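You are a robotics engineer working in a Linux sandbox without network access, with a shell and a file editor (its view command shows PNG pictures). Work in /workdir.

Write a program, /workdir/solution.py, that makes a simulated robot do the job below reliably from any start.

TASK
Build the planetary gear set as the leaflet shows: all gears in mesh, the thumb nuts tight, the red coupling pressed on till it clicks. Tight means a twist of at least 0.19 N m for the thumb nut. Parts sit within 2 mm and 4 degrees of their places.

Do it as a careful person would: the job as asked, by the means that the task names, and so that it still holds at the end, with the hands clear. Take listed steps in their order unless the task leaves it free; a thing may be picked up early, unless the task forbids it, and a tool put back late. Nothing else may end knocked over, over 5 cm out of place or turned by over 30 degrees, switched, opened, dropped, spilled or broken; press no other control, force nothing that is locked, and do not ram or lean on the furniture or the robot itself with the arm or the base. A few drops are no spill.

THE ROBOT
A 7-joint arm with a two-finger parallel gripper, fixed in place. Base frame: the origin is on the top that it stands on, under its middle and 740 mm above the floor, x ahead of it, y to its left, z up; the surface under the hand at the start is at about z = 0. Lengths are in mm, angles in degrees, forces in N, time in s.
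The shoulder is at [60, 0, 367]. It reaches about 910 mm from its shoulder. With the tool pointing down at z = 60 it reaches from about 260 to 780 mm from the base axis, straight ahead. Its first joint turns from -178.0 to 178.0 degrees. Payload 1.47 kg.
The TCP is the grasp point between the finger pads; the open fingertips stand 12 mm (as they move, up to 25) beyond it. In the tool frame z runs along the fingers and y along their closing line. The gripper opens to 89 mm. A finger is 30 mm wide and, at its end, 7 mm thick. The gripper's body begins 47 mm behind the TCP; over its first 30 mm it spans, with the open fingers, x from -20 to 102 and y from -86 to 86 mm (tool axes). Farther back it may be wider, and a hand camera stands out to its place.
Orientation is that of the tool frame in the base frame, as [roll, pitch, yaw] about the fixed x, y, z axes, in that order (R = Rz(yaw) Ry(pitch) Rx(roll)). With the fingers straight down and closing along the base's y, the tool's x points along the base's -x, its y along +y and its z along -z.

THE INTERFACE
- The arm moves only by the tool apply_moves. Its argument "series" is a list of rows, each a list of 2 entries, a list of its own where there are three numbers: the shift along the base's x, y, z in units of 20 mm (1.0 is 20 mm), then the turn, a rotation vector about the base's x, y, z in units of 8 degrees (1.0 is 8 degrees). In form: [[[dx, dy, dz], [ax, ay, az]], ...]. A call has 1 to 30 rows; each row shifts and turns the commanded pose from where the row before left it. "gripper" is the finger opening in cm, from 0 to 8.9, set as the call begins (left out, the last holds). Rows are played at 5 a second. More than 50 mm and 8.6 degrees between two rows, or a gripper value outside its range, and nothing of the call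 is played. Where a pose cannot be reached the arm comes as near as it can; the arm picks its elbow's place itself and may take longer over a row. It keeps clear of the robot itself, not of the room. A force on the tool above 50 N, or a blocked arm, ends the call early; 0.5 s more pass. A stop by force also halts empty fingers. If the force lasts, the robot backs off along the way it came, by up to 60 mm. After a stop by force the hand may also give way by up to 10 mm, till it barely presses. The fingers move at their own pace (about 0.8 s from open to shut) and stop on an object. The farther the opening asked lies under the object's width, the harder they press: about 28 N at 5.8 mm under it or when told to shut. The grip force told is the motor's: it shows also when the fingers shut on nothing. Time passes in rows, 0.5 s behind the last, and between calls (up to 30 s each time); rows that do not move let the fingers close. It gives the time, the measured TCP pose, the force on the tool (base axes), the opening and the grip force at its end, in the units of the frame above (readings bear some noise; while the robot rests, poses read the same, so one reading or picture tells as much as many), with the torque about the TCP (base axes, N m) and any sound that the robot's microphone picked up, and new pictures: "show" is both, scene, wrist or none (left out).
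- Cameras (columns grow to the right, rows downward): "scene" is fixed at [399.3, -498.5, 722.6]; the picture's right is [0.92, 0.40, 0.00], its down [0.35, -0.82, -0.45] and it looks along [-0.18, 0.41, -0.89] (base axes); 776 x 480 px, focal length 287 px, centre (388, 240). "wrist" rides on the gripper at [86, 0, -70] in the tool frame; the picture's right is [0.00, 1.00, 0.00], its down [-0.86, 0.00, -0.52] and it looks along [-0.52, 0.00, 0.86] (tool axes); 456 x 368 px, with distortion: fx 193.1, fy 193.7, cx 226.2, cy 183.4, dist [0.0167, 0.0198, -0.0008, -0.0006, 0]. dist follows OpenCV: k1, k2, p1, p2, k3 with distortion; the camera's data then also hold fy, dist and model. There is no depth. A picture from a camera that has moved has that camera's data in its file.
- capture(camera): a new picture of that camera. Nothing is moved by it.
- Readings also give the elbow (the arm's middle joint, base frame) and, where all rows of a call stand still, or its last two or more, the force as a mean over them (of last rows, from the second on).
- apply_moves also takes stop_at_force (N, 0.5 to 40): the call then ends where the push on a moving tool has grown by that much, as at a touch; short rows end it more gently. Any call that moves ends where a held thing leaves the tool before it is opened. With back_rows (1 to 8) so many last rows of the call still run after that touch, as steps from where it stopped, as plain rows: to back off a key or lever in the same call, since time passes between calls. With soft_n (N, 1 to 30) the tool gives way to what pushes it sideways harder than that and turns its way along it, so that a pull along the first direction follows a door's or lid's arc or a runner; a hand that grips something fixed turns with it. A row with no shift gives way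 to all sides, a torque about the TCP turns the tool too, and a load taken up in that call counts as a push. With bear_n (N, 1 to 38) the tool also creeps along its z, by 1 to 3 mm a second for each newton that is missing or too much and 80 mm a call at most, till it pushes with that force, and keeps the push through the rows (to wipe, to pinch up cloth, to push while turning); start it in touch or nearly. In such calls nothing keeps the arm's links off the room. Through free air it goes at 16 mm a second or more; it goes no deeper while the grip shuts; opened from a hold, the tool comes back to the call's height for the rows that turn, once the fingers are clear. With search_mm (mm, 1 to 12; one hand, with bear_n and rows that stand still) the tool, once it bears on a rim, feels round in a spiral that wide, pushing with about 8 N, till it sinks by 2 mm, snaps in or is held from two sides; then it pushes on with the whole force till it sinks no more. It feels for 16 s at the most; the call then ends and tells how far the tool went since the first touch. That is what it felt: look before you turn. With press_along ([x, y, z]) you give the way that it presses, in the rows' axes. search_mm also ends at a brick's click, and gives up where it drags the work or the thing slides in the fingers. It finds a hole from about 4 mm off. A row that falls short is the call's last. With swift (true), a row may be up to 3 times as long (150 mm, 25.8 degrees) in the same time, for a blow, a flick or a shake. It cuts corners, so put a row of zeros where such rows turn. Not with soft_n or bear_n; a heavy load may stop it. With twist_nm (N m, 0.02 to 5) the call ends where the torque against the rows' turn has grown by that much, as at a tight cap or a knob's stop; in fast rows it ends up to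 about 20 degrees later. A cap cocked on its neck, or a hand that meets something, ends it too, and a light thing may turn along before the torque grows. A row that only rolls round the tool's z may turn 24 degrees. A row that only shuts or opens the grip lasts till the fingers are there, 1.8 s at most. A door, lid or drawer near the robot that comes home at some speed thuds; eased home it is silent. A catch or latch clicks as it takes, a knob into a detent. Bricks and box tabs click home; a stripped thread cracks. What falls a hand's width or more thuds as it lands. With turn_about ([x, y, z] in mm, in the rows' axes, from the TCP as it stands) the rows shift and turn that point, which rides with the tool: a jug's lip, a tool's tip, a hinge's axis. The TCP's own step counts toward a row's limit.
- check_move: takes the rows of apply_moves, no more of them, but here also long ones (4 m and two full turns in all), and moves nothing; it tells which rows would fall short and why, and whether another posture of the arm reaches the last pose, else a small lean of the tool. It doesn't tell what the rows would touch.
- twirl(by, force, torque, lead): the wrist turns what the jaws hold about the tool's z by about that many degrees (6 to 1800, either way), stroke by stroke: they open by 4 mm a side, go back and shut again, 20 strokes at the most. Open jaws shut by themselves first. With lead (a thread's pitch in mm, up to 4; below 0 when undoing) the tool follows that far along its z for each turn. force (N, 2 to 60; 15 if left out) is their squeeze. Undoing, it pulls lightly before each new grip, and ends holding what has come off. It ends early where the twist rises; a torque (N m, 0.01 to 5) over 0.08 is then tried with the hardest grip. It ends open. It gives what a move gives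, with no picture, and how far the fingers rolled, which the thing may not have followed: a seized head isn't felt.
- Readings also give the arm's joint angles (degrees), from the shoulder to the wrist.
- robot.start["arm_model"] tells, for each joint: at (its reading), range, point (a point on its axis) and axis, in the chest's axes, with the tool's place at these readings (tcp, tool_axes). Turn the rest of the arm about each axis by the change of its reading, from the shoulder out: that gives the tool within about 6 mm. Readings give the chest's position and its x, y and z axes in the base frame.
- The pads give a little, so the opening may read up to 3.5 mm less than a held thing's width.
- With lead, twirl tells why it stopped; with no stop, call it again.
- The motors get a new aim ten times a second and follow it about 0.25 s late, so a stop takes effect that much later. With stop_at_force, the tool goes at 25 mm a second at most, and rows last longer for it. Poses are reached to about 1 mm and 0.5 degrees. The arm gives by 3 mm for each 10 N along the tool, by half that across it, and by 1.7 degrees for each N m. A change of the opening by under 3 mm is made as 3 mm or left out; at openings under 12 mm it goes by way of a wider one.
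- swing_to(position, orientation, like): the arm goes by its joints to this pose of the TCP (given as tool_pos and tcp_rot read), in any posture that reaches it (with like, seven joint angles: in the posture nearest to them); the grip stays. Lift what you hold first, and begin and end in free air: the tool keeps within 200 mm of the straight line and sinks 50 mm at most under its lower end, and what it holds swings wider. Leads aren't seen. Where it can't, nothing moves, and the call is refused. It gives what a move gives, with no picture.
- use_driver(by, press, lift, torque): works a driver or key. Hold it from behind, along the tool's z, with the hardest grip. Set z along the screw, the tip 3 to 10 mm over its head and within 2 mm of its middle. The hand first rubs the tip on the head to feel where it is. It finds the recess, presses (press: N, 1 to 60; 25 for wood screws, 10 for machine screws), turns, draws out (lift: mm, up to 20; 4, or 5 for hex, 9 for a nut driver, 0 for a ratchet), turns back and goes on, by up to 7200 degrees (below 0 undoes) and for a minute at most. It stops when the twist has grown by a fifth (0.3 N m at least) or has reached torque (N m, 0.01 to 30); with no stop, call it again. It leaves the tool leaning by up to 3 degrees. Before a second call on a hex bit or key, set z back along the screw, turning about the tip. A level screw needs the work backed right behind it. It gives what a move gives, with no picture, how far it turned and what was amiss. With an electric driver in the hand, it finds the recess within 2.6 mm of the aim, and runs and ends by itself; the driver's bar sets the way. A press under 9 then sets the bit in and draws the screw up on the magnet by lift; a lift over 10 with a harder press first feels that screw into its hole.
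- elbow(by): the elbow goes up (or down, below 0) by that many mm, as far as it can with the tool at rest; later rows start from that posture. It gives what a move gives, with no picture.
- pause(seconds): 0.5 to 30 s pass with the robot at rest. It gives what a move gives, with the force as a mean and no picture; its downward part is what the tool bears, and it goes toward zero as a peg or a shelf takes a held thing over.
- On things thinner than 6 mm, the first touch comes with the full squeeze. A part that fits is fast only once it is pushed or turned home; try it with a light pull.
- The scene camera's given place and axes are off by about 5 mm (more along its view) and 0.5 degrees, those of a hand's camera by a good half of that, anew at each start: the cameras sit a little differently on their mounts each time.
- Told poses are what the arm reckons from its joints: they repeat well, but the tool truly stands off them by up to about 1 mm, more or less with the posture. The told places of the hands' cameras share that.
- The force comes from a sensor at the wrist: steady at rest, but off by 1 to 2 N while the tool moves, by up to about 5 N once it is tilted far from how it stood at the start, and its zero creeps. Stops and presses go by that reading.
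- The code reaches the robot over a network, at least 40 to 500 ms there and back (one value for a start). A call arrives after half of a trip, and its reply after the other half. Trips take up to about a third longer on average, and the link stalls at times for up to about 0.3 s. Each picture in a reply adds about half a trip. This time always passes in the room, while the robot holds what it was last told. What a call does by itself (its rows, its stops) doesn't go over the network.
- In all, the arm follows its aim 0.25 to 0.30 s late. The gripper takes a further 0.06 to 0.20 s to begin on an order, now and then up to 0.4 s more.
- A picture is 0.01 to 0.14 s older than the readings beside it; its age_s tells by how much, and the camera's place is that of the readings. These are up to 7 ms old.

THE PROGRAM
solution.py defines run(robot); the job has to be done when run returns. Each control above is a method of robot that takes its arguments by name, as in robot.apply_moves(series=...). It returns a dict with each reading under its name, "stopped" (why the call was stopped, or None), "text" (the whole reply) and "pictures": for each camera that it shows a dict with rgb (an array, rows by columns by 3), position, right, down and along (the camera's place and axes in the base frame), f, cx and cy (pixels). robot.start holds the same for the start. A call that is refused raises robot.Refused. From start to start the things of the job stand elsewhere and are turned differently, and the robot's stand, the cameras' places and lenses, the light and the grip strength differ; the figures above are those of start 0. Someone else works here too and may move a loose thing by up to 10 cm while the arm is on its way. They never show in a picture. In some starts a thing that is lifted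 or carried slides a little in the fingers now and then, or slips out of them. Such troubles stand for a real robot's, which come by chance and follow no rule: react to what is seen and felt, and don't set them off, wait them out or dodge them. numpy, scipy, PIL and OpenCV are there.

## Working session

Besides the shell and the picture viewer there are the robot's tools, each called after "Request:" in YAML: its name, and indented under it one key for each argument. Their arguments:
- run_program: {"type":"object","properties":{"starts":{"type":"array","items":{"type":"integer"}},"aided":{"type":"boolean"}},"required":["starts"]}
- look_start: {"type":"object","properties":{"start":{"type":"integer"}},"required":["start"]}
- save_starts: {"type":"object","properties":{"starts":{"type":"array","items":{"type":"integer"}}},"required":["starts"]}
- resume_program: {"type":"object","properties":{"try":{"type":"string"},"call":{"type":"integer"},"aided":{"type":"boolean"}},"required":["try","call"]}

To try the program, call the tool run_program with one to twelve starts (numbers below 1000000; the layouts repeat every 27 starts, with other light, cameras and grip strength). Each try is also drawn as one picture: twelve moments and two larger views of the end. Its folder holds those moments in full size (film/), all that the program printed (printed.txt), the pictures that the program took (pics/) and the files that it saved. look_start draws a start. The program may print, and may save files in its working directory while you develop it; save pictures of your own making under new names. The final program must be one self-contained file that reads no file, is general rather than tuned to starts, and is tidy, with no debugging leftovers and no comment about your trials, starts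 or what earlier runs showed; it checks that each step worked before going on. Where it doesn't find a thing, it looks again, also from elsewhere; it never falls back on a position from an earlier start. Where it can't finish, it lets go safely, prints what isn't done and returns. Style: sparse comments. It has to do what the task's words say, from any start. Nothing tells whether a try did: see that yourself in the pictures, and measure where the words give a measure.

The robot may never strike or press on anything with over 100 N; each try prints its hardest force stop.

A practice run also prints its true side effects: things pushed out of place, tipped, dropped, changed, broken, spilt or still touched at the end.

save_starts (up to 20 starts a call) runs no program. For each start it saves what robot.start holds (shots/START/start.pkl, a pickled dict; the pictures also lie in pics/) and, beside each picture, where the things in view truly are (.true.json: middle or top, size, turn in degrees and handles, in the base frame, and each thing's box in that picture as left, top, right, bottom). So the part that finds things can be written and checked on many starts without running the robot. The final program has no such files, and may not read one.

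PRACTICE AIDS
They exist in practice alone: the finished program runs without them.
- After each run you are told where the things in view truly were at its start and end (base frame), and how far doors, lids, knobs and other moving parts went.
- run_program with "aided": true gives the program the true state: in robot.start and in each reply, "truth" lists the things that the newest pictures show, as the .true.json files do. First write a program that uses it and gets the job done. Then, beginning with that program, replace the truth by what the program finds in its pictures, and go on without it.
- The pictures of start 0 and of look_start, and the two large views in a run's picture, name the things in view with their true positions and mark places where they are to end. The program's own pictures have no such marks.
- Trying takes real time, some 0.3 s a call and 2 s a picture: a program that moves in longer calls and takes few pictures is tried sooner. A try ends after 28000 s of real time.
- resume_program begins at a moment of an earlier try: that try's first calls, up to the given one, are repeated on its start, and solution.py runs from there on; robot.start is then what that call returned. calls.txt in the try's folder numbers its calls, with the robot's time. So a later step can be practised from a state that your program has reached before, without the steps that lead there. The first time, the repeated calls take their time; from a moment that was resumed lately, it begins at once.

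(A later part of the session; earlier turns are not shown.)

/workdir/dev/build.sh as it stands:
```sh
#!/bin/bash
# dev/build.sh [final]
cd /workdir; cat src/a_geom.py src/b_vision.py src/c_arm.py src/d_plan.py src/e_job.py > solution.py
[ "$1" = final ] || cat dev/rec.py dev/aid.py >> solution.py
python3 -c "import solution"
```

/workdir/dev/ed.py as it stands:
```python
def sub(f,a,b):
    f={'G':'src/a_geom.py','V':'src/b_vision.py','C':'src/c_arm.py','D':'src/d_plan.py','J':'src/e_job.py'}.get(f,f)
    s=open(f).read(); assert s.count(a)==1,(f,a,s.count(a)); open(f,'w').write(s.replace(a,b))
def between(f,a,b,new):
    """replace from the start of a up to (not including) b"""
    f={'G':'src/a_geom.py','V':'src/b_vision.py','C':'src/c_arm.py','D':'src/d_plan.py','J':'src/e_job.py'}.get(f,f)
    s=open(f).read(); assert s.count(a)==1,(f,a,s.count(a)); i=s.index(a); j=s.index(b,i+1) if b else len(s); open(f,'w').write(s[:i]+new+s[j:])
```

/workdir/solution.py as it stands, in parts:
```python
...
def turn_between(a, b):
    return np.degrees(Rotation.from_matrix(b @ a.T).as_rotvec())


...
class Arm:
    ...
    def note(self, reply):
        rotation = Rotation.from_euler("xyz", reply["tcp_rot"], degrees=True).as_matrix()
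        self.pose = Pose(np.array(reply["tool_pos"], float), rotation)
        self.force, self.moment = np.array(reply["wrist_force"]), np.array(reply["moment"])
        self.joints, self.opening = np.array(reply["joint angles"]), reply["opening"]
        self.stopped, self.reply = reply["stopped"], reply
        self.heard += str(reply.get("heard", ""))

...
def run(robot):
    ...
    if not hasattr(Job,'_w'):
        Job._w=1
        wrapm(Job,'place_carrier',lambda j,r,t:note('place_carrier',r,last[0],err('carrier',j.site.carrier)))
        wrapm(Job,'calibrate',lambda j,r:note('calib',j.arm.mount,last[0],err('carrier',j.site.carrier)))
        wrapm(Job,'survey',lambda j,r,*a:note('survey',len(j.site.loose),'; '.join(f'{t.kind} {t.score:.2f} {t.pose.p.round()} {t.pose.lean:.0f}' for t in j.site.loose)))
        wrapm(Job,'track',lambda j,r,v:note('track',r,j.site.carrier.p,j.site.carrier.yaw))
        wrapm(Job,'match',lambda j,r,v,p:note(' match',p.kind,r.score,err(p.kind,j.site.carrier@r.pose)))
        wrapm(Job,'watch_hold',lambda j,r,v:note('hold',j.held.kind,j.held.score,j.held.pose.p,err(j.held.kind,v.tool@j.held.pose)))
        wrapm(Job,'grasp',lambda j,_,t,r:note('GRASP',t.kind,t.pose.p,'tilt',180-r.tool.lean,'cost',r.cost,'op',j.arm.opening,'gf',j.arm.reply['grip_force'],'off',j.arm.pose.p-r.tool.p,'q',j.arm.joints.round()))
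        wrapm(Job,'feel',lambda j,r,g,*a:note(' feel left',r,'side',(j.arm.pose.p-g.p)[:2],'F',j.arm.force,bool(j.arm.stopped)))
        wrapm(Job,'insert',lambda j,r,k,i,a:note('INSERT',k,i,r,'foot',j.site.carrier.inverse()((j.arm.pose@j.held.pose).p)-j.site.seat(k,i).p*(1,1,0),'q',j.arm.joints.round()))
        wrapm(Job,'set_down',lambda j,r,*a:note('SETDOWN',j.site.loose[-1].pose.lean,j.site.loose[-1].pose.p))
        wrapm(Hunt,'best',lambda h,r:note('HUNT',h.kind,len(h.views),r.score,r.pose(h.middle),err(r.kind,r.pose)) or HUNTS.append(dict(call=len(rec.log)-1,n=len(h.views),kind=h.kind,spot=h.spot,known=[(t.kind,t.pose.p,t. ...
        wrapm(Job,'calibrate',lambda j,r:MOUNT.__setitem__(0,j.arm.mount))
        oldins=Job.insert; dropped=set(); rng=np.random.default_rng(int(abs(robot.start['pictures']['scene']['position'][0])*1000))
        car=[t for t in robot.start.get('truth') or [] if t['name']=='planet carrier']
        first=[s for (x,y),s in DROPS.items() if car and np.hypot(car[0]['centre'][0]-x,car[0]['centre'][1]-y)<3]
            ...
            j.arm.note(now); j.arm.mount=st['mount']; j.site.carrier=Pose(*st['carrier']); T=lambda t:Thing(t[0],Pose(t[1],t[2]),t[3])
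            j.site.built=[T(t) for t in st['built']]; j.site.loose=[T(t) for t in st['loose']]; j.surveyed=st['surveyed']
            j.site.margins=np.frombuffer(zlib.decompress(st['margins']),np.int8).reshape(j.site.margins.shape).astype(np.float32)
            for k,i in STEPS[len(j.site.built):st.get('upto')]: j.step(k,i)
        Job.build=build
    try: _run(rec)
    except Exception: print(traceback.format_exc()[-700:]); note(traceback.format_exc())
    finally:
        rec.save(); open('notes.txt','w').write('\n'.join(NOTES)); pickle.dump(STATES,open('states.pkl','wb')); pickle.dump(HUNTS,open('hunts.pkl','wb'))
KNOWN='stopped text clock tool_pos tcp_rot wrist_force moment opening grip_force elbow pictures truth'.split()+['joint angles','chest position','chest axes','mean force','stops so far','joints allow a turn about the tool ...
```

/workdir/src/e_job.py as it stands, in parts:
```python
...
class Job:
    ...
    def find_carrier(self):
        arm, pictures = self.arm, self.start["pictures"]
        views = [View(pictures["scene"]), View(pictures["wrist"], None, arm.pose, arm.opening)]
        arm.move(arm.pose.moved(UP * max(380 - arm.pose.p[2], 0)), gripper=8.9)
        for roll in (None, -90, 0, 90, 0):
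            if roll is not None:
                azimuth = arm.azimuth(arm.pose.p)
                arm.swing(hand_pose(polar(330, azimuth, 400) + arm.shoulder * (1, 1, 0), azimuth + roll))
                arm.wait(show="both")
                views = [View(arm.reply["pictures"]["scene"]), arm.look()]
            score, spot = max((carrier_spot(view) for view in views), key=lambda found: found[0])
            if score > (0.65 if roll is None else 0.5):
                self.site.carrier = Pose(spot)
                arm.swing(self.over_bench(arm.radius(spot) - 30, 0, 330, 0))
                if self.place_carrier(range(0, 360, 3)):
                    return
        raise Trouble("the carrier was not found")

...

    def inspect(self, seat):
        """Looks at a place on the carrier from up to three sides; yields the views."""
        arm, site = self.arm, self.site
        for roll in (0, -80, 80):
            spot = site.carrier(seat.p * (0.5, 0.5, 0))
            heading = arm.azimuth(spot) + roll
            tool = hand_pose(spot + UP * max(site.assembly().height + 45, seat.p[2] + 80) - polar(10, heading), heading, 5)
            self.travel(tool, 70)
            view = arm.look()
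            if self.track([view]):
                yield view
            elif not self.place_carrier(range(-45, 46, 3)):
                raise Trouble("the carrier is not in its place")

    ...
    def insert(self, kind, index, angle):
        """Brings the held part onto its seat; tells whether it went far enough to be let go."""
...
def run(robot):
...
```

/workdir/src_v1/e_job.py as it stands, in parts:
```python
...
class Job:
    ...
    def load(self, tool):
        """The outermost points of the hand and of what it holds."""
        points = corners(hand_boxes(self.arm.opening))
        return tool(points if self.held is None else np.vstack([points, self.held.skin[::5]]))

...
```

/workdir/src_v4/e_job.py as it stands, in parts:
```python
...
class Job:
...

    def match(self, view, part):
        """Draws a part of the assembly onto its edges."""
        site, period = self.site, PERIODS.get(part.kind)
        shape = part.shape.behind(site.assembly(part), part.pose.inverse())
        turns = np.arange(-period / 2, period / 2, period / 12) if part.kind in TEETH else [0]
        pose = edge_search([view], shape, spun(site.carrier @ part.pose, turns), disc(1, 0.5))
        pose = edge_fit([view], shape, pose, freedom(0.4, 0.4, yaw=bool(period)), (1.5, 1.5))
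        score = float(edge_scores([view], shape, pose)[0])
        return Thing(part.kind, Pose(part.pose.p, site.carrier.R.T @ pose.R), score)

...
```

```bash
cd /workdir && python3 - <<'E'
import sys; sys.path.insert(0,'dev')
from ed import *
s=open('src_v4/e_job.py').read(); i=s.index('    def match('); j=s.index('    def inspect(')
sub('J','    def inspect(',s[i:j]+'    def inspect(')
E
cat > dev/lint.py <<'E'
import ast,builtins,sys,symtable,numpy as np,cv2,re
from scipy.spatial.transform import Rotation
src=''.join(open(f'src/{n}.py').read() for n in 'a_geom b_vision c_arm d_plan e_job'.split())
tree=ast.parse(src); G={}; exec(src,G)
def walk(t):
    for s in t.get_symbols():
        if s.is_global() and s.is_referenced() and s.get_name() not in G and not hasattr(builtins,s.get_name()): print('undefined',s.get_name(),t.get_name())
        if t.get_type()=='function' and s.is_local() and not s.is_referenced() and s.get_name() not in('_','self') and not s.is_free() and not any(s.get_name() in [x.get_name() for x in c.get_symbols()] for c in t.get_children()): print('unused local',s.get_name(),t.get_name())
    for c in t.get_children(): walk(c)
walk(symtable.symtable(src,'s','exec'))
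defs=set(); 
for n in ast.walk(tree):
    if isinstance(n,ast.FunctionDef): defs.add(n.name)
    if isinstance(n,ast.Attribute) and isinstance(n.ctx,ast.Store): defs.add(n.attr)
    if isinstance(n,ast.AnnAssign): defs.add(n.target.id)
ok=set().union(*(dir(x) for x in (np,np.ndarray,np.linalg,np.random.Generator,np.random,cv2,list,dict,str,Rotation)))|{'start','Refused','check_move'}
for n in ast.walk(tree):
    if isinstance(n,ast.Attribute) and n.attr not in defs|ok: print('attr?',n.attr,n.lineno)
own={c.name:{f.name for f in c.body if isinstance(f,ast.FunctionDef)}|{a.attr for a in ast.walk(c) if isinstance(a,ast.Attribute) and isinstance(a.ctx,ast.Store)}|{a.target.id for a in c.body if isinstance(a,ast.AnnAssign)} for c in tree.body if isinstance(c,ast.ClassDef)}
for c in tree.body:
    if isinstance(c,ast.ClassDef):
        for a in ast.walk(c):
            if isinstance(a,ast.Attribute):
                b=a.value; name=b.id if isinstance(b,ast.Name) else b.attr if isinstance(b,ast.Attribute) else None
                cls={'self':c.name,'arm':'Arm','site':'Site','planner':'Planner','view':'View','thing':'Thing','held':None,'grasp':'Grasp'}.get(name)
                if cls and a.attr not in own[cls]: print('missing',cls,a.attr,a.lineno)
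for name in list(G)+list(defs):
    if not name.startswith('_') and name!='run' and len(re.findall(r'\b'+name+r'\b',src))<2: print('unused',name)
import inspect
for n in ast.walk(tree):
    if isinstance(n,ast.Call) and not any(isinstance(a,ast.Starred) for a in n.args) and all(k.arg for k in n.keywords):
        f=None; extra=0
        if isinstance(n.func,ast.Name) and inspect.isfunction(G.get(n.func.id)): f=[G[n.func.id]]
        elif isinstance(n.func,ast.Attribute) and n.func.attr not in ok:
            f=[getattr(G[c],n.func.attr) for c in own if inspect.isfunction(G[c].__dict__.get(n.func.attr))]; extra=1
        if f:
            def fits(g):
                try: inspect.signature(g).bind(*[0]*(len(n.args)+extra),**{k.arg:0 for k in n.keywords}); return True
                except TypeError: return False
            if not any(map(fits,f)): print('signature',ast.unparse(n)[:80],n.lineno)
print('long lines',sum(len(l)>120 for l in src.split('\n')))
E
python3 dev/lint.py; dev/build.sh
cat > dev/replay.py <<'E'
"""smoke test of solution.py (dev build) with real vision: a kinematic mock that shows the recorded picture nearest to its pose"""
import sys,os,pickle,time
sys.path.insert(0,'dev'); import mock as M, numpy as np, cv2
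run_dir=sys.argv[1]; n=int(run_dir.split('start')[-1])
log=pickle.load(open(f'runs/{run_dir}/log.pkl','rb'))
pics=[(i,d) for i,(m,k,d) in enumerate(log) if d.get('pictures') and 'wrist' in d['pictures']]
class R(M.Mock):
    def reply(s,stopped=None):
        r=super().reply(stopped); r['clock']=s.clock; r['grip_force']=0; r['text']=''
        cost=lambda d:np.linalg.norm(np.array(d['tool_pos'])-s.pose.p)+3*np.linalg.norm(M.turn_between(M.Rotation.from_euler('xyz',d['tcp_rot'],degrees=True).as_matrix(),s.pose.R))
        if s.want:
            i,d=min(pics,key=lambda p:cost(p[1])+0.02*abs(p[0]-s.calls))
            r['pictures']=dict(r['pictures'],**{k:dict(v,rgb=cv2.imdecode(v['rgb'],1)) for k,v in d['pictures'].items()})
        if s.calls>int(sys.argv[2]): raise KeyboardInterrupt
        return r
    want=False
    def apply_moves(s,**k): s.want='show' in k; return super().apply_moves(**k)
r=R(n); r.start=dict(log[0][2]); r.start['pictures']={k:dict(v,rgb=cv2.imdecode(v['rgb'],1)) for k,v in r.start['pictures'].items()}
sys.path.insert(0,'.'); import solution
os.makedirs('/tmp/rp',exist_ok=True); os.chdir('/tmp/rp')
try: solution.run(r)
except KeyboardInterrupt: pass
print('\n'.join(l[:150] for l in open('notes.txt').read().split('\n') if any(w in l for w in ('====','Error','RECOVER','HUNT'))))
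E
timeout 560 python3 dev/replay.py 015_start24 250
```

```text
undefined at top
undefined x top
undefined angle top
undefined kind top
undefined k top
unused local tooth flanks
unused local z rectangle
unused local corner rectangle
unused local a rectangle
unused local x skin
unused local y skin
unused local bore turned
unused local pad finger_boxes
unused local side finger_boxes
unused local colours hide
unused local .0 genexpr
unused local views edge_search
unused local shape edge_search
unused local arms edge_fit
unused local spot best_fit
unused local foot best_fit
unused local plausible detect
unused local lean detect
unused local foot detect
unused local .0 genexpr
unused local pose spun
unused local angles swivelled
unused local axis swivelled
unused local centre swivelled
unused local .0 genexpr
unused local colour __init__
unused local eye __init__
unused local middles ruled_out
unused local blur guesses
unused local .0 genexpr
unused local .0 genexpr
unused local .0 genexpr
unused local .0 genexpr
unused local .0 genexpr
unused local between arc
unused local .0 genexpr
unused local angles stand_points
unused local .0 genexpr
unused local .0 genexpr
unused local without obstacles
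unused local .0 genexpr
unused local share best
unused local points survey
unused local plausible survey
unused local .0 genexpr
unused local .0 genexpr
unused local .0 genexpr
unused local .0 genexpr
unused local .0 genexpr
unused local costs attitudes
unused local back grasps
unused local .0 genexpr
unused local apart lookouts
unused local way lambda
unused local .0 genexpr
unused local lift fitting
unused local low resting_place
unused local costs resting_place
unused local extra resting_place
unused local .0 genexpr
unused local level route
unused local .0 genexpr
unused local .0 genexpr
unused local .0 genexpr
unused local .0 genexpr
unused local score place_carrier
unused local .0 genexpr
unused local shift survey
unused local side survey
unused local radius survey
unused local tilt survey
unused local .0 genexpr
unused local .0 genexpr
unused local .0 genexpr
unused local seen lambda
unused local .0 genexpr
unused local .0 genexpr
unused local .0 genexpr
long lines 6
pin: the pin is not where it was seen
pin: the fingers missed the pin
pin: the pin is not where it was seen
pin: the fingers missed the pin
10 t22 ==== fit ring 0
47 t78 ==== fit bush 0
69 t110 ==== fit pin 0
123 t184 ==== fit pin 0
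143 t210 ==== fit pin 1
161 t234 HUNT pin 5 0.32 [ 545.98 -435.68    9.06] err[254.  -12.7 -15.9] lean 89.2/0
161 t234 RECOVER solution.Trouble: the pin is not where it was seen
163 t237 ==== fit pin 1
190 t278 RECOVER solution.Trouble: the fingers missed the pin
192 t280 ==== fit pin 1
215 t317 RECOVER solution.Trouble: the pin is not where it was seen
217 t319 ==== fit pin 1
244 t360 RECOVER solution.Trouble: the fingers missed the pin
246 t362 ==== fit pin 1
```

```bash
cd /workdir && sed -i "/unused local/d; s/and not hasattr(builtins,s.get_name()):/and not hasattr(builtins,s.get_name()) and t.get_name()!='top':/" dev/lint.py && python3 dev/lint.py; rm -rf src_v5; cp -r src src_v5; dev/build.sh
```

```text
long lines 6
```

Request:
run_program:
  starts: [10,22,23,20,14,2,16,25,7,1,0,13]
  aided: true

```text
start 10: the program ran to its end; ended at 1296 s after 770 calls; force stops 0; side effects: none; picture: runs/018_start10/film.png
truly, at the start (base frame, mm): planet carrier middle [418.0, 328.0, 32.0], turned 41.0 degrees; ring gear middle [300.0, 118.0, 7.0], turned 28.0 degrees; planet pin middle [459.0, 182.0, 25.0], turned 48.0 degrees; planet gear middle [248.0, 383.0, 12.0], turned 51.0 degrees; planet pin middle [721.0, 408.0, 25.0], turned 98.0 degrees; planet gear middle [583.0, 304.0, 12.0], turned 165.0 degrees; planet pin middle [312.0, 397.0, 25.0], turned -99.0 degrees; planet gear middle [575.0, 568.0, 12.0], turned 66.0 degrees; bronze bush middle [161.0, 33.0, 7.0], turned -23.0 degrees; sun gear middle [509.0, 450.0, 13.0], turned 88.0 degrees; carrier cover middle [159.0, 244.0, 9.0], turned 120.0 degrees; thumb nut middle [578.0, 397.0, 12.0], turned -18.0 degrees; thumb nut middle [383.0, 546.0, 12.0], turned -99.0 degrees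; thumb nut middle [664.0, 533.0, 12.0], turned 140.0 degrees; drive coupling middle [200.0, 346.0, 13.0], turned 163.0 degrees; leaflet middle [173.0, 535.0, 133.0], turned 42.0 degrees
truly, at the end (base frame, mm): planet carrier middle [418.0, 328.0, 32.0], turned 41.0 degrees; ring gear middle [419.0, 328.0, 29.0], turned 4.0 degrees; planet pin middle [396.0, 353.0, 30.0], turned 47.0 degrees; planet gear middle [396.0, 353.0, 34.0], turned 37.0 degrees; planet pin middle [451.0, 334.0, 30.0], turned 115.0 degrees; planet gear middle [407.0, 296.0, 34.0], turned 109.0 degrees; planet pin middle [407.0, 296.0, 30.0], turned -106.0 degrees; planet gear middle [452.0, 335.0, 34.0], turned 63.0 degrees; carrier cover middle [418.0, 328.0, 56.0], turned 41.0 degrees; thumb nut middle [430.0, 362.0, 65.0], turned -14.0 degrees; thumb nut middle [442.0, 301.0, 65.0], turned 8.0 degrees; thumb nut middle [383.0, 321.0, 65.0], turned 110.0 degrees; drive coupling middle [419.0, 328.0, 83.0], turned 170.0 degrees; leaflet middle [173.0, 535.0, 133.0], turned 42.0 degrees
planet: the fingers missed the planet
nut: the nut slipped out of the fingers
The gear set is built.

start 22: the program ran to its end; ended at 1688 s after 940 calls; force stops 0; side effects: none; picture: runs/018_start22/film.png
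truly, at the start (base frame, mm): planet carrier middle [548.0, -21.0, 32.0], turned -93.0 degrees; ring gear middle [740.0, 13.0, 7.0], turned 48.0 degrees; planet pin middle [314.0, 7.0, 25.0], turned 136.0 degrees; planet gear middle [370.0, -96.0, 12.0], turned 6.0 degrees; planet pin middle [546.0, -156.0, 25.0], turned -123.0 degrees; planet gear middle [472.0, -167.0, 12.0], turned 32.0 degrees; planet pin middle [245.0, -273.0, 9.0], turned 169.0 degrees; planet gear middle [283.0, -282.0, 12.0], turned 94.0 degrees; bronze bush middle [811.0, -160.0, 7.0], turned 146.0 degrees; sun gear middle [272.0, 75.0, 35.0], turned 79.0 degrees; carrier cover middle [722.0, -164.0, 9.0], turned 103.0 degrees; thumb nut middle [243.0, -120.0, 12.0], turned 74.0 degrees; thumb nut middle [366.0, 12.0, 12.0], turned 95.0 degrees; thumb nut middle [442.0, -245.0, 12.0], turned 122.0 degrees; drive coupling middle [601.0, -168.0, 13.0], turned 137.0 degrees; leaflet middle [562.0, -423.0, 133.0], turned 180.0 degrees
truly, at the end (base frame, mm): planet carrier middle [548.0, -21.0, 32.0], turned -93.0 degrees; ring gear middle [549.0, -20.0, 29.0], turned 22.0 degrees; planet pin middle [533.0, 9.0, 30.0], turned 159.0 degrees; planet pin middle [582.0, -22.0, 30.0], turned -139.0 degrees; planet gear middle [582.0, -22.0, 34.0], turned 115.0 degrees; planet pin middle [530.0, -49.0, 30.0], turned -90.0 degrees; planet gear middle [533.0, 10.0, 34.0], turned 113.0 degrees; carrier cover middle [548.0, -21.0, 56.0], turned 147.0 degrees; thumb nut middle [512.0, -19.0, 65.0], turned 84.0 degrees; thumb nut middle [568.0, 10.0, 65.0], turned 116.0 degrees; thumb nut middle [565.0, -53.0, 65.0], turned 45.0 degrees; drive coupling middle [549.0, -21.0, 83.0], turned -17.0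 degrees; leaflet middle [562.0, -423.0, 133.0], turned 180.0 degrees
coupling: the coupling is not on its seat
coupling: the coupling is not on its seat
The gear set is built.

start 23: the program ran to its end; ended at 1052 s after 652 calls; force stops 0; side effects: none; picture: runs/018_start23/film.png
truly, at the start (base frame, mm): planet carrier middle [497.0, -7.0, 32.0], turned -169.0 degrees; ring gear middle [682.0, 131.0, 7.0], turned 166.0 degrees; planet pin middle [316.0, 131.0, 25.0], turned 138.0 degrees; planet gear middle [284.0, 64.0, 12.0], turned 167.0 degrees; planet pin middle [237.0, 136.0, 25.0], turned -92.0 degrees; planet gear middle [552.0, 192.0, 12.0], turned -141.0 degrees; planet pin middle [354.0, 34.0, 25.0], turned 41.0 degrees; planet gear middle [472.0, 123.0, 12.0], turned -132.0 degrees; bronze bush middle [836.0, 201.0, 7.0], turned 35.0 degrees; sun gear middle [210.0, -150.0, 35.0], turned 55.0 degrees; carrier cover middle [790.0, -96.0, 9.0], turned 34.0 degrees; thumb nut middle [199.0, 84.0, 12.0], turned 167.0 degrees; thumb nut middle [372.0, 167.0, 12.0], turned 19.0 degrees; thumb nut middle [396.0, 111.0, 12.0], turned 47.0 degrees
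truly, at the end (base frame, mm): planet carrier middle [497.0, -7.0, 32.0], turned -169.0 degrees; ring gear middle [497.0, -7.0, 29.0], turned 165.0 degrees; planet pin middle [522.0, 15.0, 30.0], turned 152.0 degrees; planet gear middle [465.0, 3.0, 34.0], turned -141.0 degrees; planet pin middle [465.0, 4.0, 30.0], turned -116.0 degrees; planet gear middle [522.0, 15.0, 34.0], turned 147.0 degrees; planet pin middle [503.0, -40.0, 30.0], turned 44.0 degrees; planet gear middle [504.0, -41.0, 34.0], turned -118.0 degrees; carrier cover middle [497.0, -7.0, 56.0], turned 71.0 degrees; thumb nut middle [490.0, 28.0, 65.0], turned 63.0 degrees; thumb nut middle [470.0, -31.0, 65.0], turned 30.0 degrees; thumb nut middle [531.0, -19.0, 65.0], turned 19.0 degrees; drive coupling middle [497.0, -7.0, 83.0], turned -39.0 degrees; leaflet middle [473.0, -267.0, 133.0], turned -171.0 degrees
The gear set is built.

start 20: the program ran to its end; ended at 2647 s after 1146 calls; force stops 0; side effects: none; picture: runs/018_start20/film.png
truly, at the start (base frame, mm): planet carrier middle [491.0, 42.0, 32.0], turned 178.0 degrees; ring gear middle [673.0, 6.0, 7.0], turned -110.0 degrees; planet pin middle [505.0, 165.0, 25.0], turned 132.0 degrees; planet gear middle [291.0, 124.0, 12.0], turned -15.0 degrees; planet pin middle [158.0, 19.0, 25.0], turned 26.0 degrees; planet gear middle [406.0, 222.0, 12.0], turned -114.0 degrees; planet pin middle [378.0, -85.0, 25.0], turned -18.0 degrees; planet gear middle [303.0, -103.0, 12.0], turned 29.0 degrees; bronze bush middle [320.0, 29.0, 7.0], turned -3.0 degrees; sun gear middle [248.0, 31.0, 35.0], turned -34.0 degrees; carrier cover middle [846.0, 52.0, 9.0], turned -180.0 degrees; thumb nut middle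 [436.0, -106.0, 12.0], turned -171.0 degrees; thumb nut middle [607.0, 138.0, 12.0], turned 147.0 degrees; thumb nut middle [245.0, 181.0, 12.0], turned 1.0 degrees; drive coupling middle [651.0, 193.0, 13.0], turned 30.0 degrees
truly, at the end (base frame, mm): planet carrier middle [490.0, 41.0, 32.0], turned 178.0 degrees; ring gear middle [491.0, 40.0, 29.0], turned -100.0 degrees; planet gear middle [354.0, 145.0, 12.0], turned 55.0 degrees; planet pin middle [462.0, 59.0, 30.0], turned 35.0 degrees; planet gear middle [489.0, 7.0, 34.0], turned -136.0 degrees; planet pin middle [520.0, 56.0, 30.0], turned -29.0 degrees; planet gear middle [520.0, 56.0, 34.0], turned 54.0 degrees; bronze bush middle [490.0, 41.0, 14.0], turned 16.0 degrees; sun gear middle [248.0, 31.0, 35.0], turned -34.0 degrees; carrier cover middle [846.0, 52.0, 9.0], turned -180.0 degrees; thumb nut middle [436.0, -106.0, 12.0], turned -171.0 degrees; thumb nut middle [607.0, 138.0, 12.0], turned 147.0 degrees; thumb nut middle [245.0, 181.0, 12.0], turned 1.0 degrees; drive coupling middle [651.0, 193.0, 13.0], turned 30.0 degrees
pin: the pin is not where it was seen
pin: the pin is not where it was seen
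pin: no pin was found
pin: the fingers missed the pin
pin: the pin is not where it was seen
planet: the planet slipped out of the fingers
planet: the planet is not where it was seen
planet: the planet is not where it was seen
planet: the planet is not where it was seen
planet: the planet is not where it was seen
planet: the planet is not where it was seen
planet: the planet is not where it was seen
planet: the planet is not where it was seen
planet: the planet is not where it was seen
planet: the planet is not where it was seen
planet: the planet is not where it was seen
planet: the planet is not where it was seen
Stopped: the planet could not be fitted. Not done: planet, sun, cover, nut, nut, nut, coupling

start 14: the program ran to its end; ended at 1973 s after 1052 calls; force stops 0; side effects: none; picture: runs/018_start14/film.png
truly, at the start (base frame, mm): planet carrier middle [460.0, -26.0, 32.0], turned -84.0 degrees; ring gear middle [648.0, 13.0, 7.0], turned 98.0 degrees; planet pin middle [304.0, -253.0, 25.0], turned -94.0 degrees; planet gear middle [428.0, -153.0, 12.0], turned -12.0 degrees; planet pin middle [192.0, -259.0, 25.0], turned -10.0 degrees; planet gear middle [362.0, -186.0, 12.0], turned 89.0 degrees; planet pin middle [504.0, -183.0, 25.0], turned -56.0 degrees; planet gear middle [164.0, -104.0, 12.0], turned -72.0 degrees; bronze bush middle [346.0, -35.0, 7.0], turned 4.0 degrees; sun gear middle [295.0, -146.0, 35.0], turned -38.0 degrees; carrier cover middle [615.0, -189.0, 9.0], turned -156.0 degrees; thumb nut middle [225.0, -172.0, 12.0], turned -110.0 degrees; thumb nut middle [266.0, -51.0, 12.0], turned 147.0 degrees; thumb nut middle [210.0, 61.0, 12.0], turned 122.0 degrees; drive coupling middle [827.0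, -76.0, 13.0], turned -168.0 degrees
truly, at the end (base frame, mm): planet carrier middle [460.0, -27.0, 32.0], turned -84.0 degrees; ring gear middle [460.0, -26.0, 29.0], turned 90.0 degrees; planet pin middle [446.0, -58.0, 30.0], turned -37.0 degrees; planet gear middle [493.0, -24.0, 34.0], turned -69.0 degrees; planet pin middle [441.0, 0.0, 30.0], turned -31.0 degrees; planet gear middle [441.0, 1.0, 34.0], turned 121.0 degrees; planet pin middle [493.0, -24.0, 30.0], turned -78.0 degrees; planet gear middle [446.0, -58.0, 34.0], turned -70.0 degrees; carrier cover middle [460.0, -27.0, 56.0], turned -85.0 degrees; thumb nut middle [481.0, -56.0, 65.0], turned -94.0 degrees; thumb nut middle [475.0, 6.0, 65.0], turned 169.0 degrees; thumb nut middle [424.0, -30.0, 65.0], turned 92.0 degrees; drive coupling middle [460.0, -27.0, 83.0], turned -169.0 degrees; leaflet middle [382.0, -411.0, 133.0], turned -177.0 degrees
bush: the bush is not where it was seen
pin: the pin slipped out of the fingers
pin: the pin is not where it was seen
pin: the pin slipped out of the fingers
The gear set is built.

start 2: the program ran to its end; ended at 1083 s after 674 calls; force stops 0; side effects: none; picture: runs/018_start2/film.png
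truly, at the start (base frame, mm): planet carrier middle [530.0, -41.0, 32.0], turned 167.0 degrees; ring gear middle [708.0, 37.0, 7.0], turned 90.0 degrees; planet pin middle [559.0, -179.0, 25.0], turned 32.0 degrees; planet gear middle [339.0, 23.0, 12.0], turned 143.0 degrees; planet pin middle [401.0, -88.0, 25.0], turned 90.0 degrees; planet gear middle [175.0, -10.0, 12.0], turned -10.0 degrees; planet pin middle [403.0, -219.0, 25.0], turned -79.0 degrees; planet gear middle [270.0, -213.0, 12.0], turned -58.0 degrees; bronze bush middle [699.0, -90.0, 7.0], turned 178.0 degrees; sun gear middle [184.0, -150.0, 40.0], turned 180.0 degrees; carrier cover middle [711.0, -257.0, 9.0], turned 103.0 degrees; thumb nut middle [434.0, -173.0, 12.0], turned 174.0 degrees; thumb nut middle [561.0, 104.0, 12.0], turned 135.0 degrees; thumb nut middle [396.0, -38.0, 12.0], turned 73.0 degrees; drive coupling middle [857.0, 17.0, 13.0], turned -138.0 degrees; leaflet middle [407.0, -372.0, 133.0], turned 178.0 degrees
truly, at the end (base frame, mm): planet carrier middle [530.0, -41.0, 32.0], turned 167.0 degrees; ring gear middle [530.0, -41.0, 29.0], turned 81.0 degrees; planet pin middle [562.0, -31.0, 30.0], turned 27.0 degrees; planet gear middle [562.0, -31.0, 34.0], turned 76.0 degrees; planet pin middle [505.0, -18.0, 30.0], turned 86.0 degrees; planet gear middle [505.0, -18.0, 34.0], turned 52.0 degrees; planet pin middle [522.0, -74.0, 30.0], turned -83.0 degrees; planet gear middle [522.0, -74.0, 34.0], turned -67.0 degrees; carrier cover middle [530.0, -41.0, 56.0], turned 47.0 degrees; thumb nut middle [495.0, -52.0, 65.0], turned 163.0 degrees; thumb nut middle [556.0, -65.0, 65.0], turned 94.0 degrees; thumb nut middle [538.0, -6.0, 65.0], turned 119.0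 degrees; drive coupling middle [530.0, -41.0, 83.0], turned -140.0 degrees; leaflet middle [407.0, -372.0, 133.0], turned 178.0 degrees
ring: the ring slipped out of the fingers
The gear set is built.

start 16: the program ran to its end; ended at 1146 s after 635 calls; force stops 0; side effects: none; picture: runs/018_start16/film.png
truly, at the start (base frame, mm): planet carrier middle [514.0, 101.0, 32.0], turned 89.0 degrees; ring gear middle [709.0, 133.0, 7.0], turned -177.0 degrees; planet pin middle [472.0, -47.0, 25.0], turned -132.0 degrees; planet gear middle [570.0, -25.0, 12.0], turned 19.0 degrees; planet pin middle [243.0, 134.0, 25.0], turned -166.0 degrees; planet gear middle [450.0, 221.0, 12.0], turned -158.0 degrees; planet pin middle [584.0, -100.0, 25.0], turned 2.0 degrees; planet gear middle [311.0, 198.0, 12.0], turned 33.0 degrees; bronze bush middle [591.0, 217.0, 7.0], turned 179.0 degrees; sun gear middle [203.0, -119.0, 35.0], turned 178.0 degrees; carrier cover middle [881.0, -18.0, 9.0], turned -89.0 degrees; thumb nut middle [629.0, 37.0, 12.0], turned -97.0 degrees; thumb nut middle [388.0, 49.0, 12.0], turned 107.0 degrees; thumb nut middle [438.0, -95.0, 12.0], turned -76.0 degrees; drive coupling middle [686.0, -5.0, 13.0], turned -50.0 degrees
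truly, at the end (base frame, mm): planet carrier middle [513.0, 101.0, 32.0], turned 89.0 degrees; ring gear middle [513.0, 101.0, 29.0], turned -167.0 degrees; planet pin middle [480.0, 102.0, 30.0], turned -115.0 degrees; planet gear middle [530.0, 71.0, 34.0], turned 50.0 degrees; planet pin middle [531.0, 130.0, 30.0], turned 80.0 degrees; planet gear middle [480.0, 101.0, 34.0], turned -95.0 degrees; planet pin middle [529.0, 71.0, 30.0], turned 43.0 degrees; planet gear middle [531.0, 130.0, 34.0], turned 2.0 degrees; carrier cover middle [514.0, 101.0, 56.0], turned -31.0 degrees; thumb nut middle [549.0, 100.0, 65.0], turned -125.0 degrees; thumb nut middle [495.0, 70.0, 65.0], turned 126.0 degrees; thumb nut middle [496.0, 132.0, 65.0], turned -152.0 degrees; drive coupling middle [514.0, 101.0, 83.0], turned -51.0 degrees; leaflet middle [598.0, -267.0, 133.0], turned -168.0 degrees
planet: the planet is not where it was seen
The gear set is built.

start 25: the program ran to its end; ended at 1164 s after 684 calls; force stops 0; side effects: none; picture: runs/018_start25/film.png
truly, at the start (base frame, mm): planet carrier middle [503.0, 126.0, 32.0], turned 79.0 degrees; ring gear middle [708.0, 38.0, 7.0], turned 119.0 degrees; planet pin middle [483.0, -112.0, 25.0], turned 52.0 degrees; planet gear middle [264.0, 145.0, 12.0], turned -34.0 degrees; planet pin middle [544.0, -46.0, 25.0], turned 104.0 degrees; planet gear middle [253.0, -17.0, 12.0], turned 72.0 degrees; planet pin middle [398.0, -44.0, 25.0], turned 116.0 degrees; planet gear middle [399.0, -100.0, 12.0], turned 100.0 degrees; bronze bush middle [496.0, -54.0, 7.0], turned 11.0 degrees; sun gear middle [276.0, 56.0, 35.0], turned 109.0 degrees; carrier cover middle [846.0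, -115.0, 9.0], turned 3.0 degrees; thumb nut middle [598.0, -160.0, 12.0], turned -13.0 degrees; thumb nut middle [257.0, -154.0, 12.0], turned 92.0 degrees; thumb nut middle [331.0, 44.0, 12.0], turned 8.0 degrees; drive coupling middle [853.0, -25.0, 13.0], turned 34.0 degrees
truly, at the end (base frame, mm): planet carrier middle [503.0, 126.0, 32.0], turned 79.0 degrees; ring gear middle [504.0, 127.0, 29.0], turned 84.0 degrees; planet pin middle [470.0, 133.0, 30.0], turned 58.0 degrees; planet gear middle [514.0, 94.0, 34.0], turned -44.0 degrees; planet pin middle [514.0, 94.0, 30.0], turned 103.0 degrees; planet gear middle [526.0, 151.0, 34.0], turned 51.0 degrees; planet pin middle [526.0, 151.0, 30.0], turned 121.0 degrees; planet gear middle [470.0, 132.0, 34.0], turned -165.0 degrees; carrier cover middle [503.0, 126.0, 56.0], turned 79.0 degrees; thumb nut middle [492.0, 160.0, 65.0], turned -108.0 degrees; thumb nut middle [538.0, 119.0, 65.0], turned 176.0 degrees; thumb nut middle [479.0, 99.0, 65.0], turned 3.0 degrees; drive coupling middle [503.0, 126.0, 83.0], turned 56.0 degrees
ring: the ring is not where it was seen
The gear set is built.

start 7: the program ran to its end; ended at 1125 s after 684 calls; force stops 0; side effects: none; picture: runs/018_start7/film.png
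truly, at the start (base frame, mm): planet carrier middle [506.0, -35.0, 32.0], turned -153.0 degrees; ring gear middle [838.0, -6.0, 7.0], turned 174.0 degrees; planet pin middle [411.0, -185.0, 25.0], turned -65.0 degrees; planet gear middle [701.0, -94.0, 12.0], turned -77.0 degrees; planet pin middle [240.0, 127.0, 25.0], turned -177.0 degrees; planet gear middle [346.0, -209.0, 12.0], turned 174.0 degrees; planet pin middle [522.0, -193.0, 25.0], turned 60.0 degrees; planet gear middle [180.0, -73.0, 12.0], turned 130.0 degrees; bronze bush middle [679.0, -174.0, 7.0], turned 33.0 degrees; sun gear middle [375.0, -70.0, 35.0], turned 89.0 degrees; carrier cover middle [703.0, -336.0, 9.0], turned 12.0 degrees; thumb nut middle [213.0, -227.0, 12.0], turned 149.0 degrees; thumb nut middle [302.0, 87.0, 12.0], turned 84.0 degrees; thumb nut middle [362.0, 17.0, 12.0], turned 174.0 degrees; drive coupling middle [647.0, 22.0, 13.0], turned -150.0 degrees
truly, at the end (base frame, mm): planet carrier middle [505.0, -40.0, 32.0], turned -153.0 degrees; ring gear middle [505.0, -39.0, 29.0], turned 62.0 degrees; planet pin middle [524.0, -12.0, 30.0], turned -91.0 degrees; planet gear middle [524.0, -12.0, 34.0], turned -96.0 degrees; planet pin middle [472.0, -38.0, 30.0], turned -174.0 degrees; planet gear middle [520.0, -70.0, 34.0], turned -144.0 degrees; planet pin middle [521.0, -70.0, 30.0], turned 85.0 degrees; planet gear middle [471.0, -38.0, 34.0], turned -121.0 degrees; carrier cover middle [505.0, -40.0, 56.0], turned 87.0 degrees; thumb nut middle [541.0, -42.0, 65.0], turned 158.0 degrees; thumb nut middle [489.0, -8.0, 65.0], turned -12.0 degrees; thumb nut middle [486.0, -70.0, 65.0], turned -152.0 degrees; drive coupling middle [505.0, -40.0, 83.0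], turned -159.0 degrees; leaflet middle [405.0, -384.0, 133.0], turned -177.0 degrees
planet: the planet slipped out of the fingers
The gear set is built.

start 1: the program ran to its end; ended at 1188 s after 599 calls; force stops 0; side effects: none; picture: runs/018_start1/film.png
truly, at the start (base frame, mm): planet carrier middle [540.0, 21.0, 32.0], turned -174.0 degrees; ring gear middle [242.0, -47.0, 7.0], turned -34.0 degrees; planet pin middle [386.0, 49.0, 25.0], turned -137.0 degrees; planet gear middle [783.0, 261.0, 12.0], turned 104.0 degrees; planet pin middle [403.0, 96.0, 25.0], turned -167.0 degrees; planet gear middle [684.0, -82.0, 12.0], turned 109.0 degrees; planet pin middle [837.0, 60.0, 25.0], turned -118.0 degrees; planet gear middle [662.0, 48.0, 12.0], turned 69.0 degrees; bronze bush middle [615.0, 217.0, 7.0], turned -31.0 degrees; sun gear middle [729.0, 36.0, 35.0], turned 77.0 degrees; carrier cover middle [315.0, 142.0, 9.0], turned -22.0 degrees; thumb nut middle [760.0, -86.0, 12.0], turned 16.0 degrees; thumb nut middle [709.0, 207.0, 12.0], turned 19.0 degrees; thumb nut middle [753.0, -21.0, 12.0], turned 93.0 degrees; drive coupling middle [163.0, 138.0, 13.0], turned -96.0 degrees
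truly, at the end (base frame, mm): planet carrier middle [539.0, 20.0, 32.0], turned -173.0 degrees; ring gear middle [539.0, 20.0, 29.0], turned -103.0 degrees; planet pin middle [566.0, 41.0, 30.0], turned -131.0 degrees; planet gear middle [508.0, 34.0, 34.0], turned 127.0 degrees; planet pin middle [543.0, -13.0, 30.0], turned -162.0 degrees; planet gear middle [566.0, 41.0, 34.0], turned 54.0 degrees; planet pin middle [508.0, 34.0, 30.0], turned -83.0 degrees; planet gear middle [543.0, -13.0, 34.0], turned 79.0 degrees; carrier cover middle [539.0, 21.0, 56.0], turned -53.0 degrees; thumb nut middle [535.0, 56.0, 65.0], turned 70.0 degrees; thumb nut middle [510.0, -1.0, 65.0], turned -30.0 degrees; thumb nut middle [572.0, 6.0, 65.0], turned 69.0 degrees; drive coupling middle [539.0, 21.0, 83.0], turned -110.0 degrees; leaflet middle [493.0, 371.0, 133.0], turned -2.0 degrees
The gear set is built.

start 0: the program ran to its end; ended at 1087 s after 604 calls; force stops 0; side effects: none; picture: runs/018_start0/film.png
truly, at the start (base frame, mm): planet carrier middle [400.0, -307.0, 32.0], turned -45.0 degrees; ring gear middle [137.0, -266.0, 7.0], turned -155.0 degrees; planet pin middle [412.0, -170.0, 25.0], turned -94.0 degrees; planet gear middle [529.0, -375.0, 12.0], turned 95.0 degrees; planet pin middle [325.0, -470.0, 25.0], turned 173.0 degrees; planet gear middle [438.0, -539.0, 12.0], turned 48.0 degrees; planet pin middle [526.0, -245.0, 25.0], turned 109.0 degrees; planet gear middle [700.0, -389.0, 12.0], turned -36.0 degrees; bronze bush middle [380.0, -81.0, 7.0], turned -143.0 degrees; sun gear middle [597.0, -561.0, 35.0], turned 164.0 degrees; carrier cover middle [209.0, -25.0, 9.0], turned 113.0 degrees; thumb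 nut middle [585.0, -269.0, 12.0], turned 15.0 degrees; thumb nut middle [284.0, -408.0, 12.0], turned 174.0 degrees; thumb nut middle [394.0, -501.0, 12.0], turned -53.0 degrees; drive coupling middle [300.0, -186.0, 13.0], turned -171.0 degrees; leaflet middle [650.0, -138.0, 133.0], turned -44.0 degrees
truly, at the end (base frame, mm): planet carrier middle [400.0, -307.0, 32.0], turned -45.0 degrees; ring gear middle [400.0, -307.0, 29.0], turned -127.0 degrees; planet pin middle [424.0, -284.0, 30.0], turned -107.0 degrees; planet gear middle [424.0, -284.0, 34.0], turned 92.0 degrees; planet pin middle [409.0, -340.0, 30.0], turned 168.0 degrees; planet pin middle [368.0, -299.0, 30.0], turned 103.0 degrees; planet gear middle [409.0, -340.0, 34.0], turned -51.0 degrees; carrier cover middle [400.0, -307.0, 56.0], turned 75.0 degrees; thumb nut middle [391.0, -273.0, 65.0], turned -35.0 degrees; thumb nut middle [435.0, -317.0, 65.0], turned 166.0 degrees; thumb nut middle [374.0, -333.0, 65.0], turned -147.0 degrees; drive coupling middle [400.0, -307.0, 83.0], turned 162.0 degrees; leaflet middle [650.0, -138.0, 133.0], turned -44.0 degrees
The gear set is built.

start 13: the program ran to its end; ended at 1271 s after 771 calls; force stops 1, the hardest at 50 N; side effects: none; picture: runs/018_start13/film.png
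truly, at the start (base frame, mm): planet carrier middle [476.0, 94.0, 32.0], turned 11.0 degrees; ring gear middle [267.0, -89.0, 7.0], turned 95.0 degrees; planet pin middle [521.0, -38.0, 25.0], turned 74.0 degrees; planet gear middle [674.0, -35.0, 12.0], turned -61.0 degrees; planet pin middle [771.0, 286.0, 25.0], turned -138.0 degrees; planet gear middle [620.0, 61.0, 12.0], turned -44.0 degrees; planet pin middle [499.0, 222.0, 25.0], turned -175.0 degrees; planet gear middle [608.0, -111.0, 12.0], turned 17.0 degrees; bronze bush middle [281.0, 25.0, 7.0], turned 27.0 degrees; sun gear middle [816.0, 150.0, 40.0], turned 0.0 degrees; carrier cover middle [229.0, 197.0, 9.0], turned -80.0 degrees; thumb nut middle [714.0, 87.0, 12.0], turned 143.0 degrees; thumb nut middle [735.0, -70.0, 12.0], turned 112.0 degrees; thumb nut middle [611.0, -44.0, 12.0], turned -37.0 degrees; drive coupling middle [348.0, 102.0, 13.0], turned 43.0 degrees; leaflet middle [525.0, 379.0, 133.0], turned -3.0 degrees
truly, at the end (base frame, mm): planet carrier middle [474.0, 90.0, 32.0], turned 10.0 degrees; ring gear middle [474.0, 90.0, 29.0], turned 177.0 degrees; planet pin middle [468.0, 124.0, 30.0], turned 68.0 degrees; planet gear middle [506.0, 79.0, 34.0], turned -166.0 degrees; planet pin middle [506.0, 79.0, 30.0], turned 165.0 degrees; planet gear middle [448.0, 68.0, 34.0], turned -116.0 degrees; planet pin middle [448.0, 69.0, 30.0], turned 180.0 degrees; planet gear middle [468.0, 124.0, 34.0], turned 26.0 degrees; carrier cover middle [474.0, 91.0, 56.0], turned -110.0 degrees; thumb nut middle [440.0, 102.0, 65.0], turned 105.0 degrees; thumb nut middle [480.0, 55.0, 65.0], turned 165.0 degrees; thumb nut middle [502.0, 113.0, 65.0], turned -24.0 degrees;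 drive coupling middle [474.0, 91.0, 83.0], turned -47.0 degrees; leaflet middle [525.0, 379.0, 133.0], turned -3.0 degrees
coupling: the coupling did not click home
coupling: the coupling is not on its seat
The gear set is built.
```

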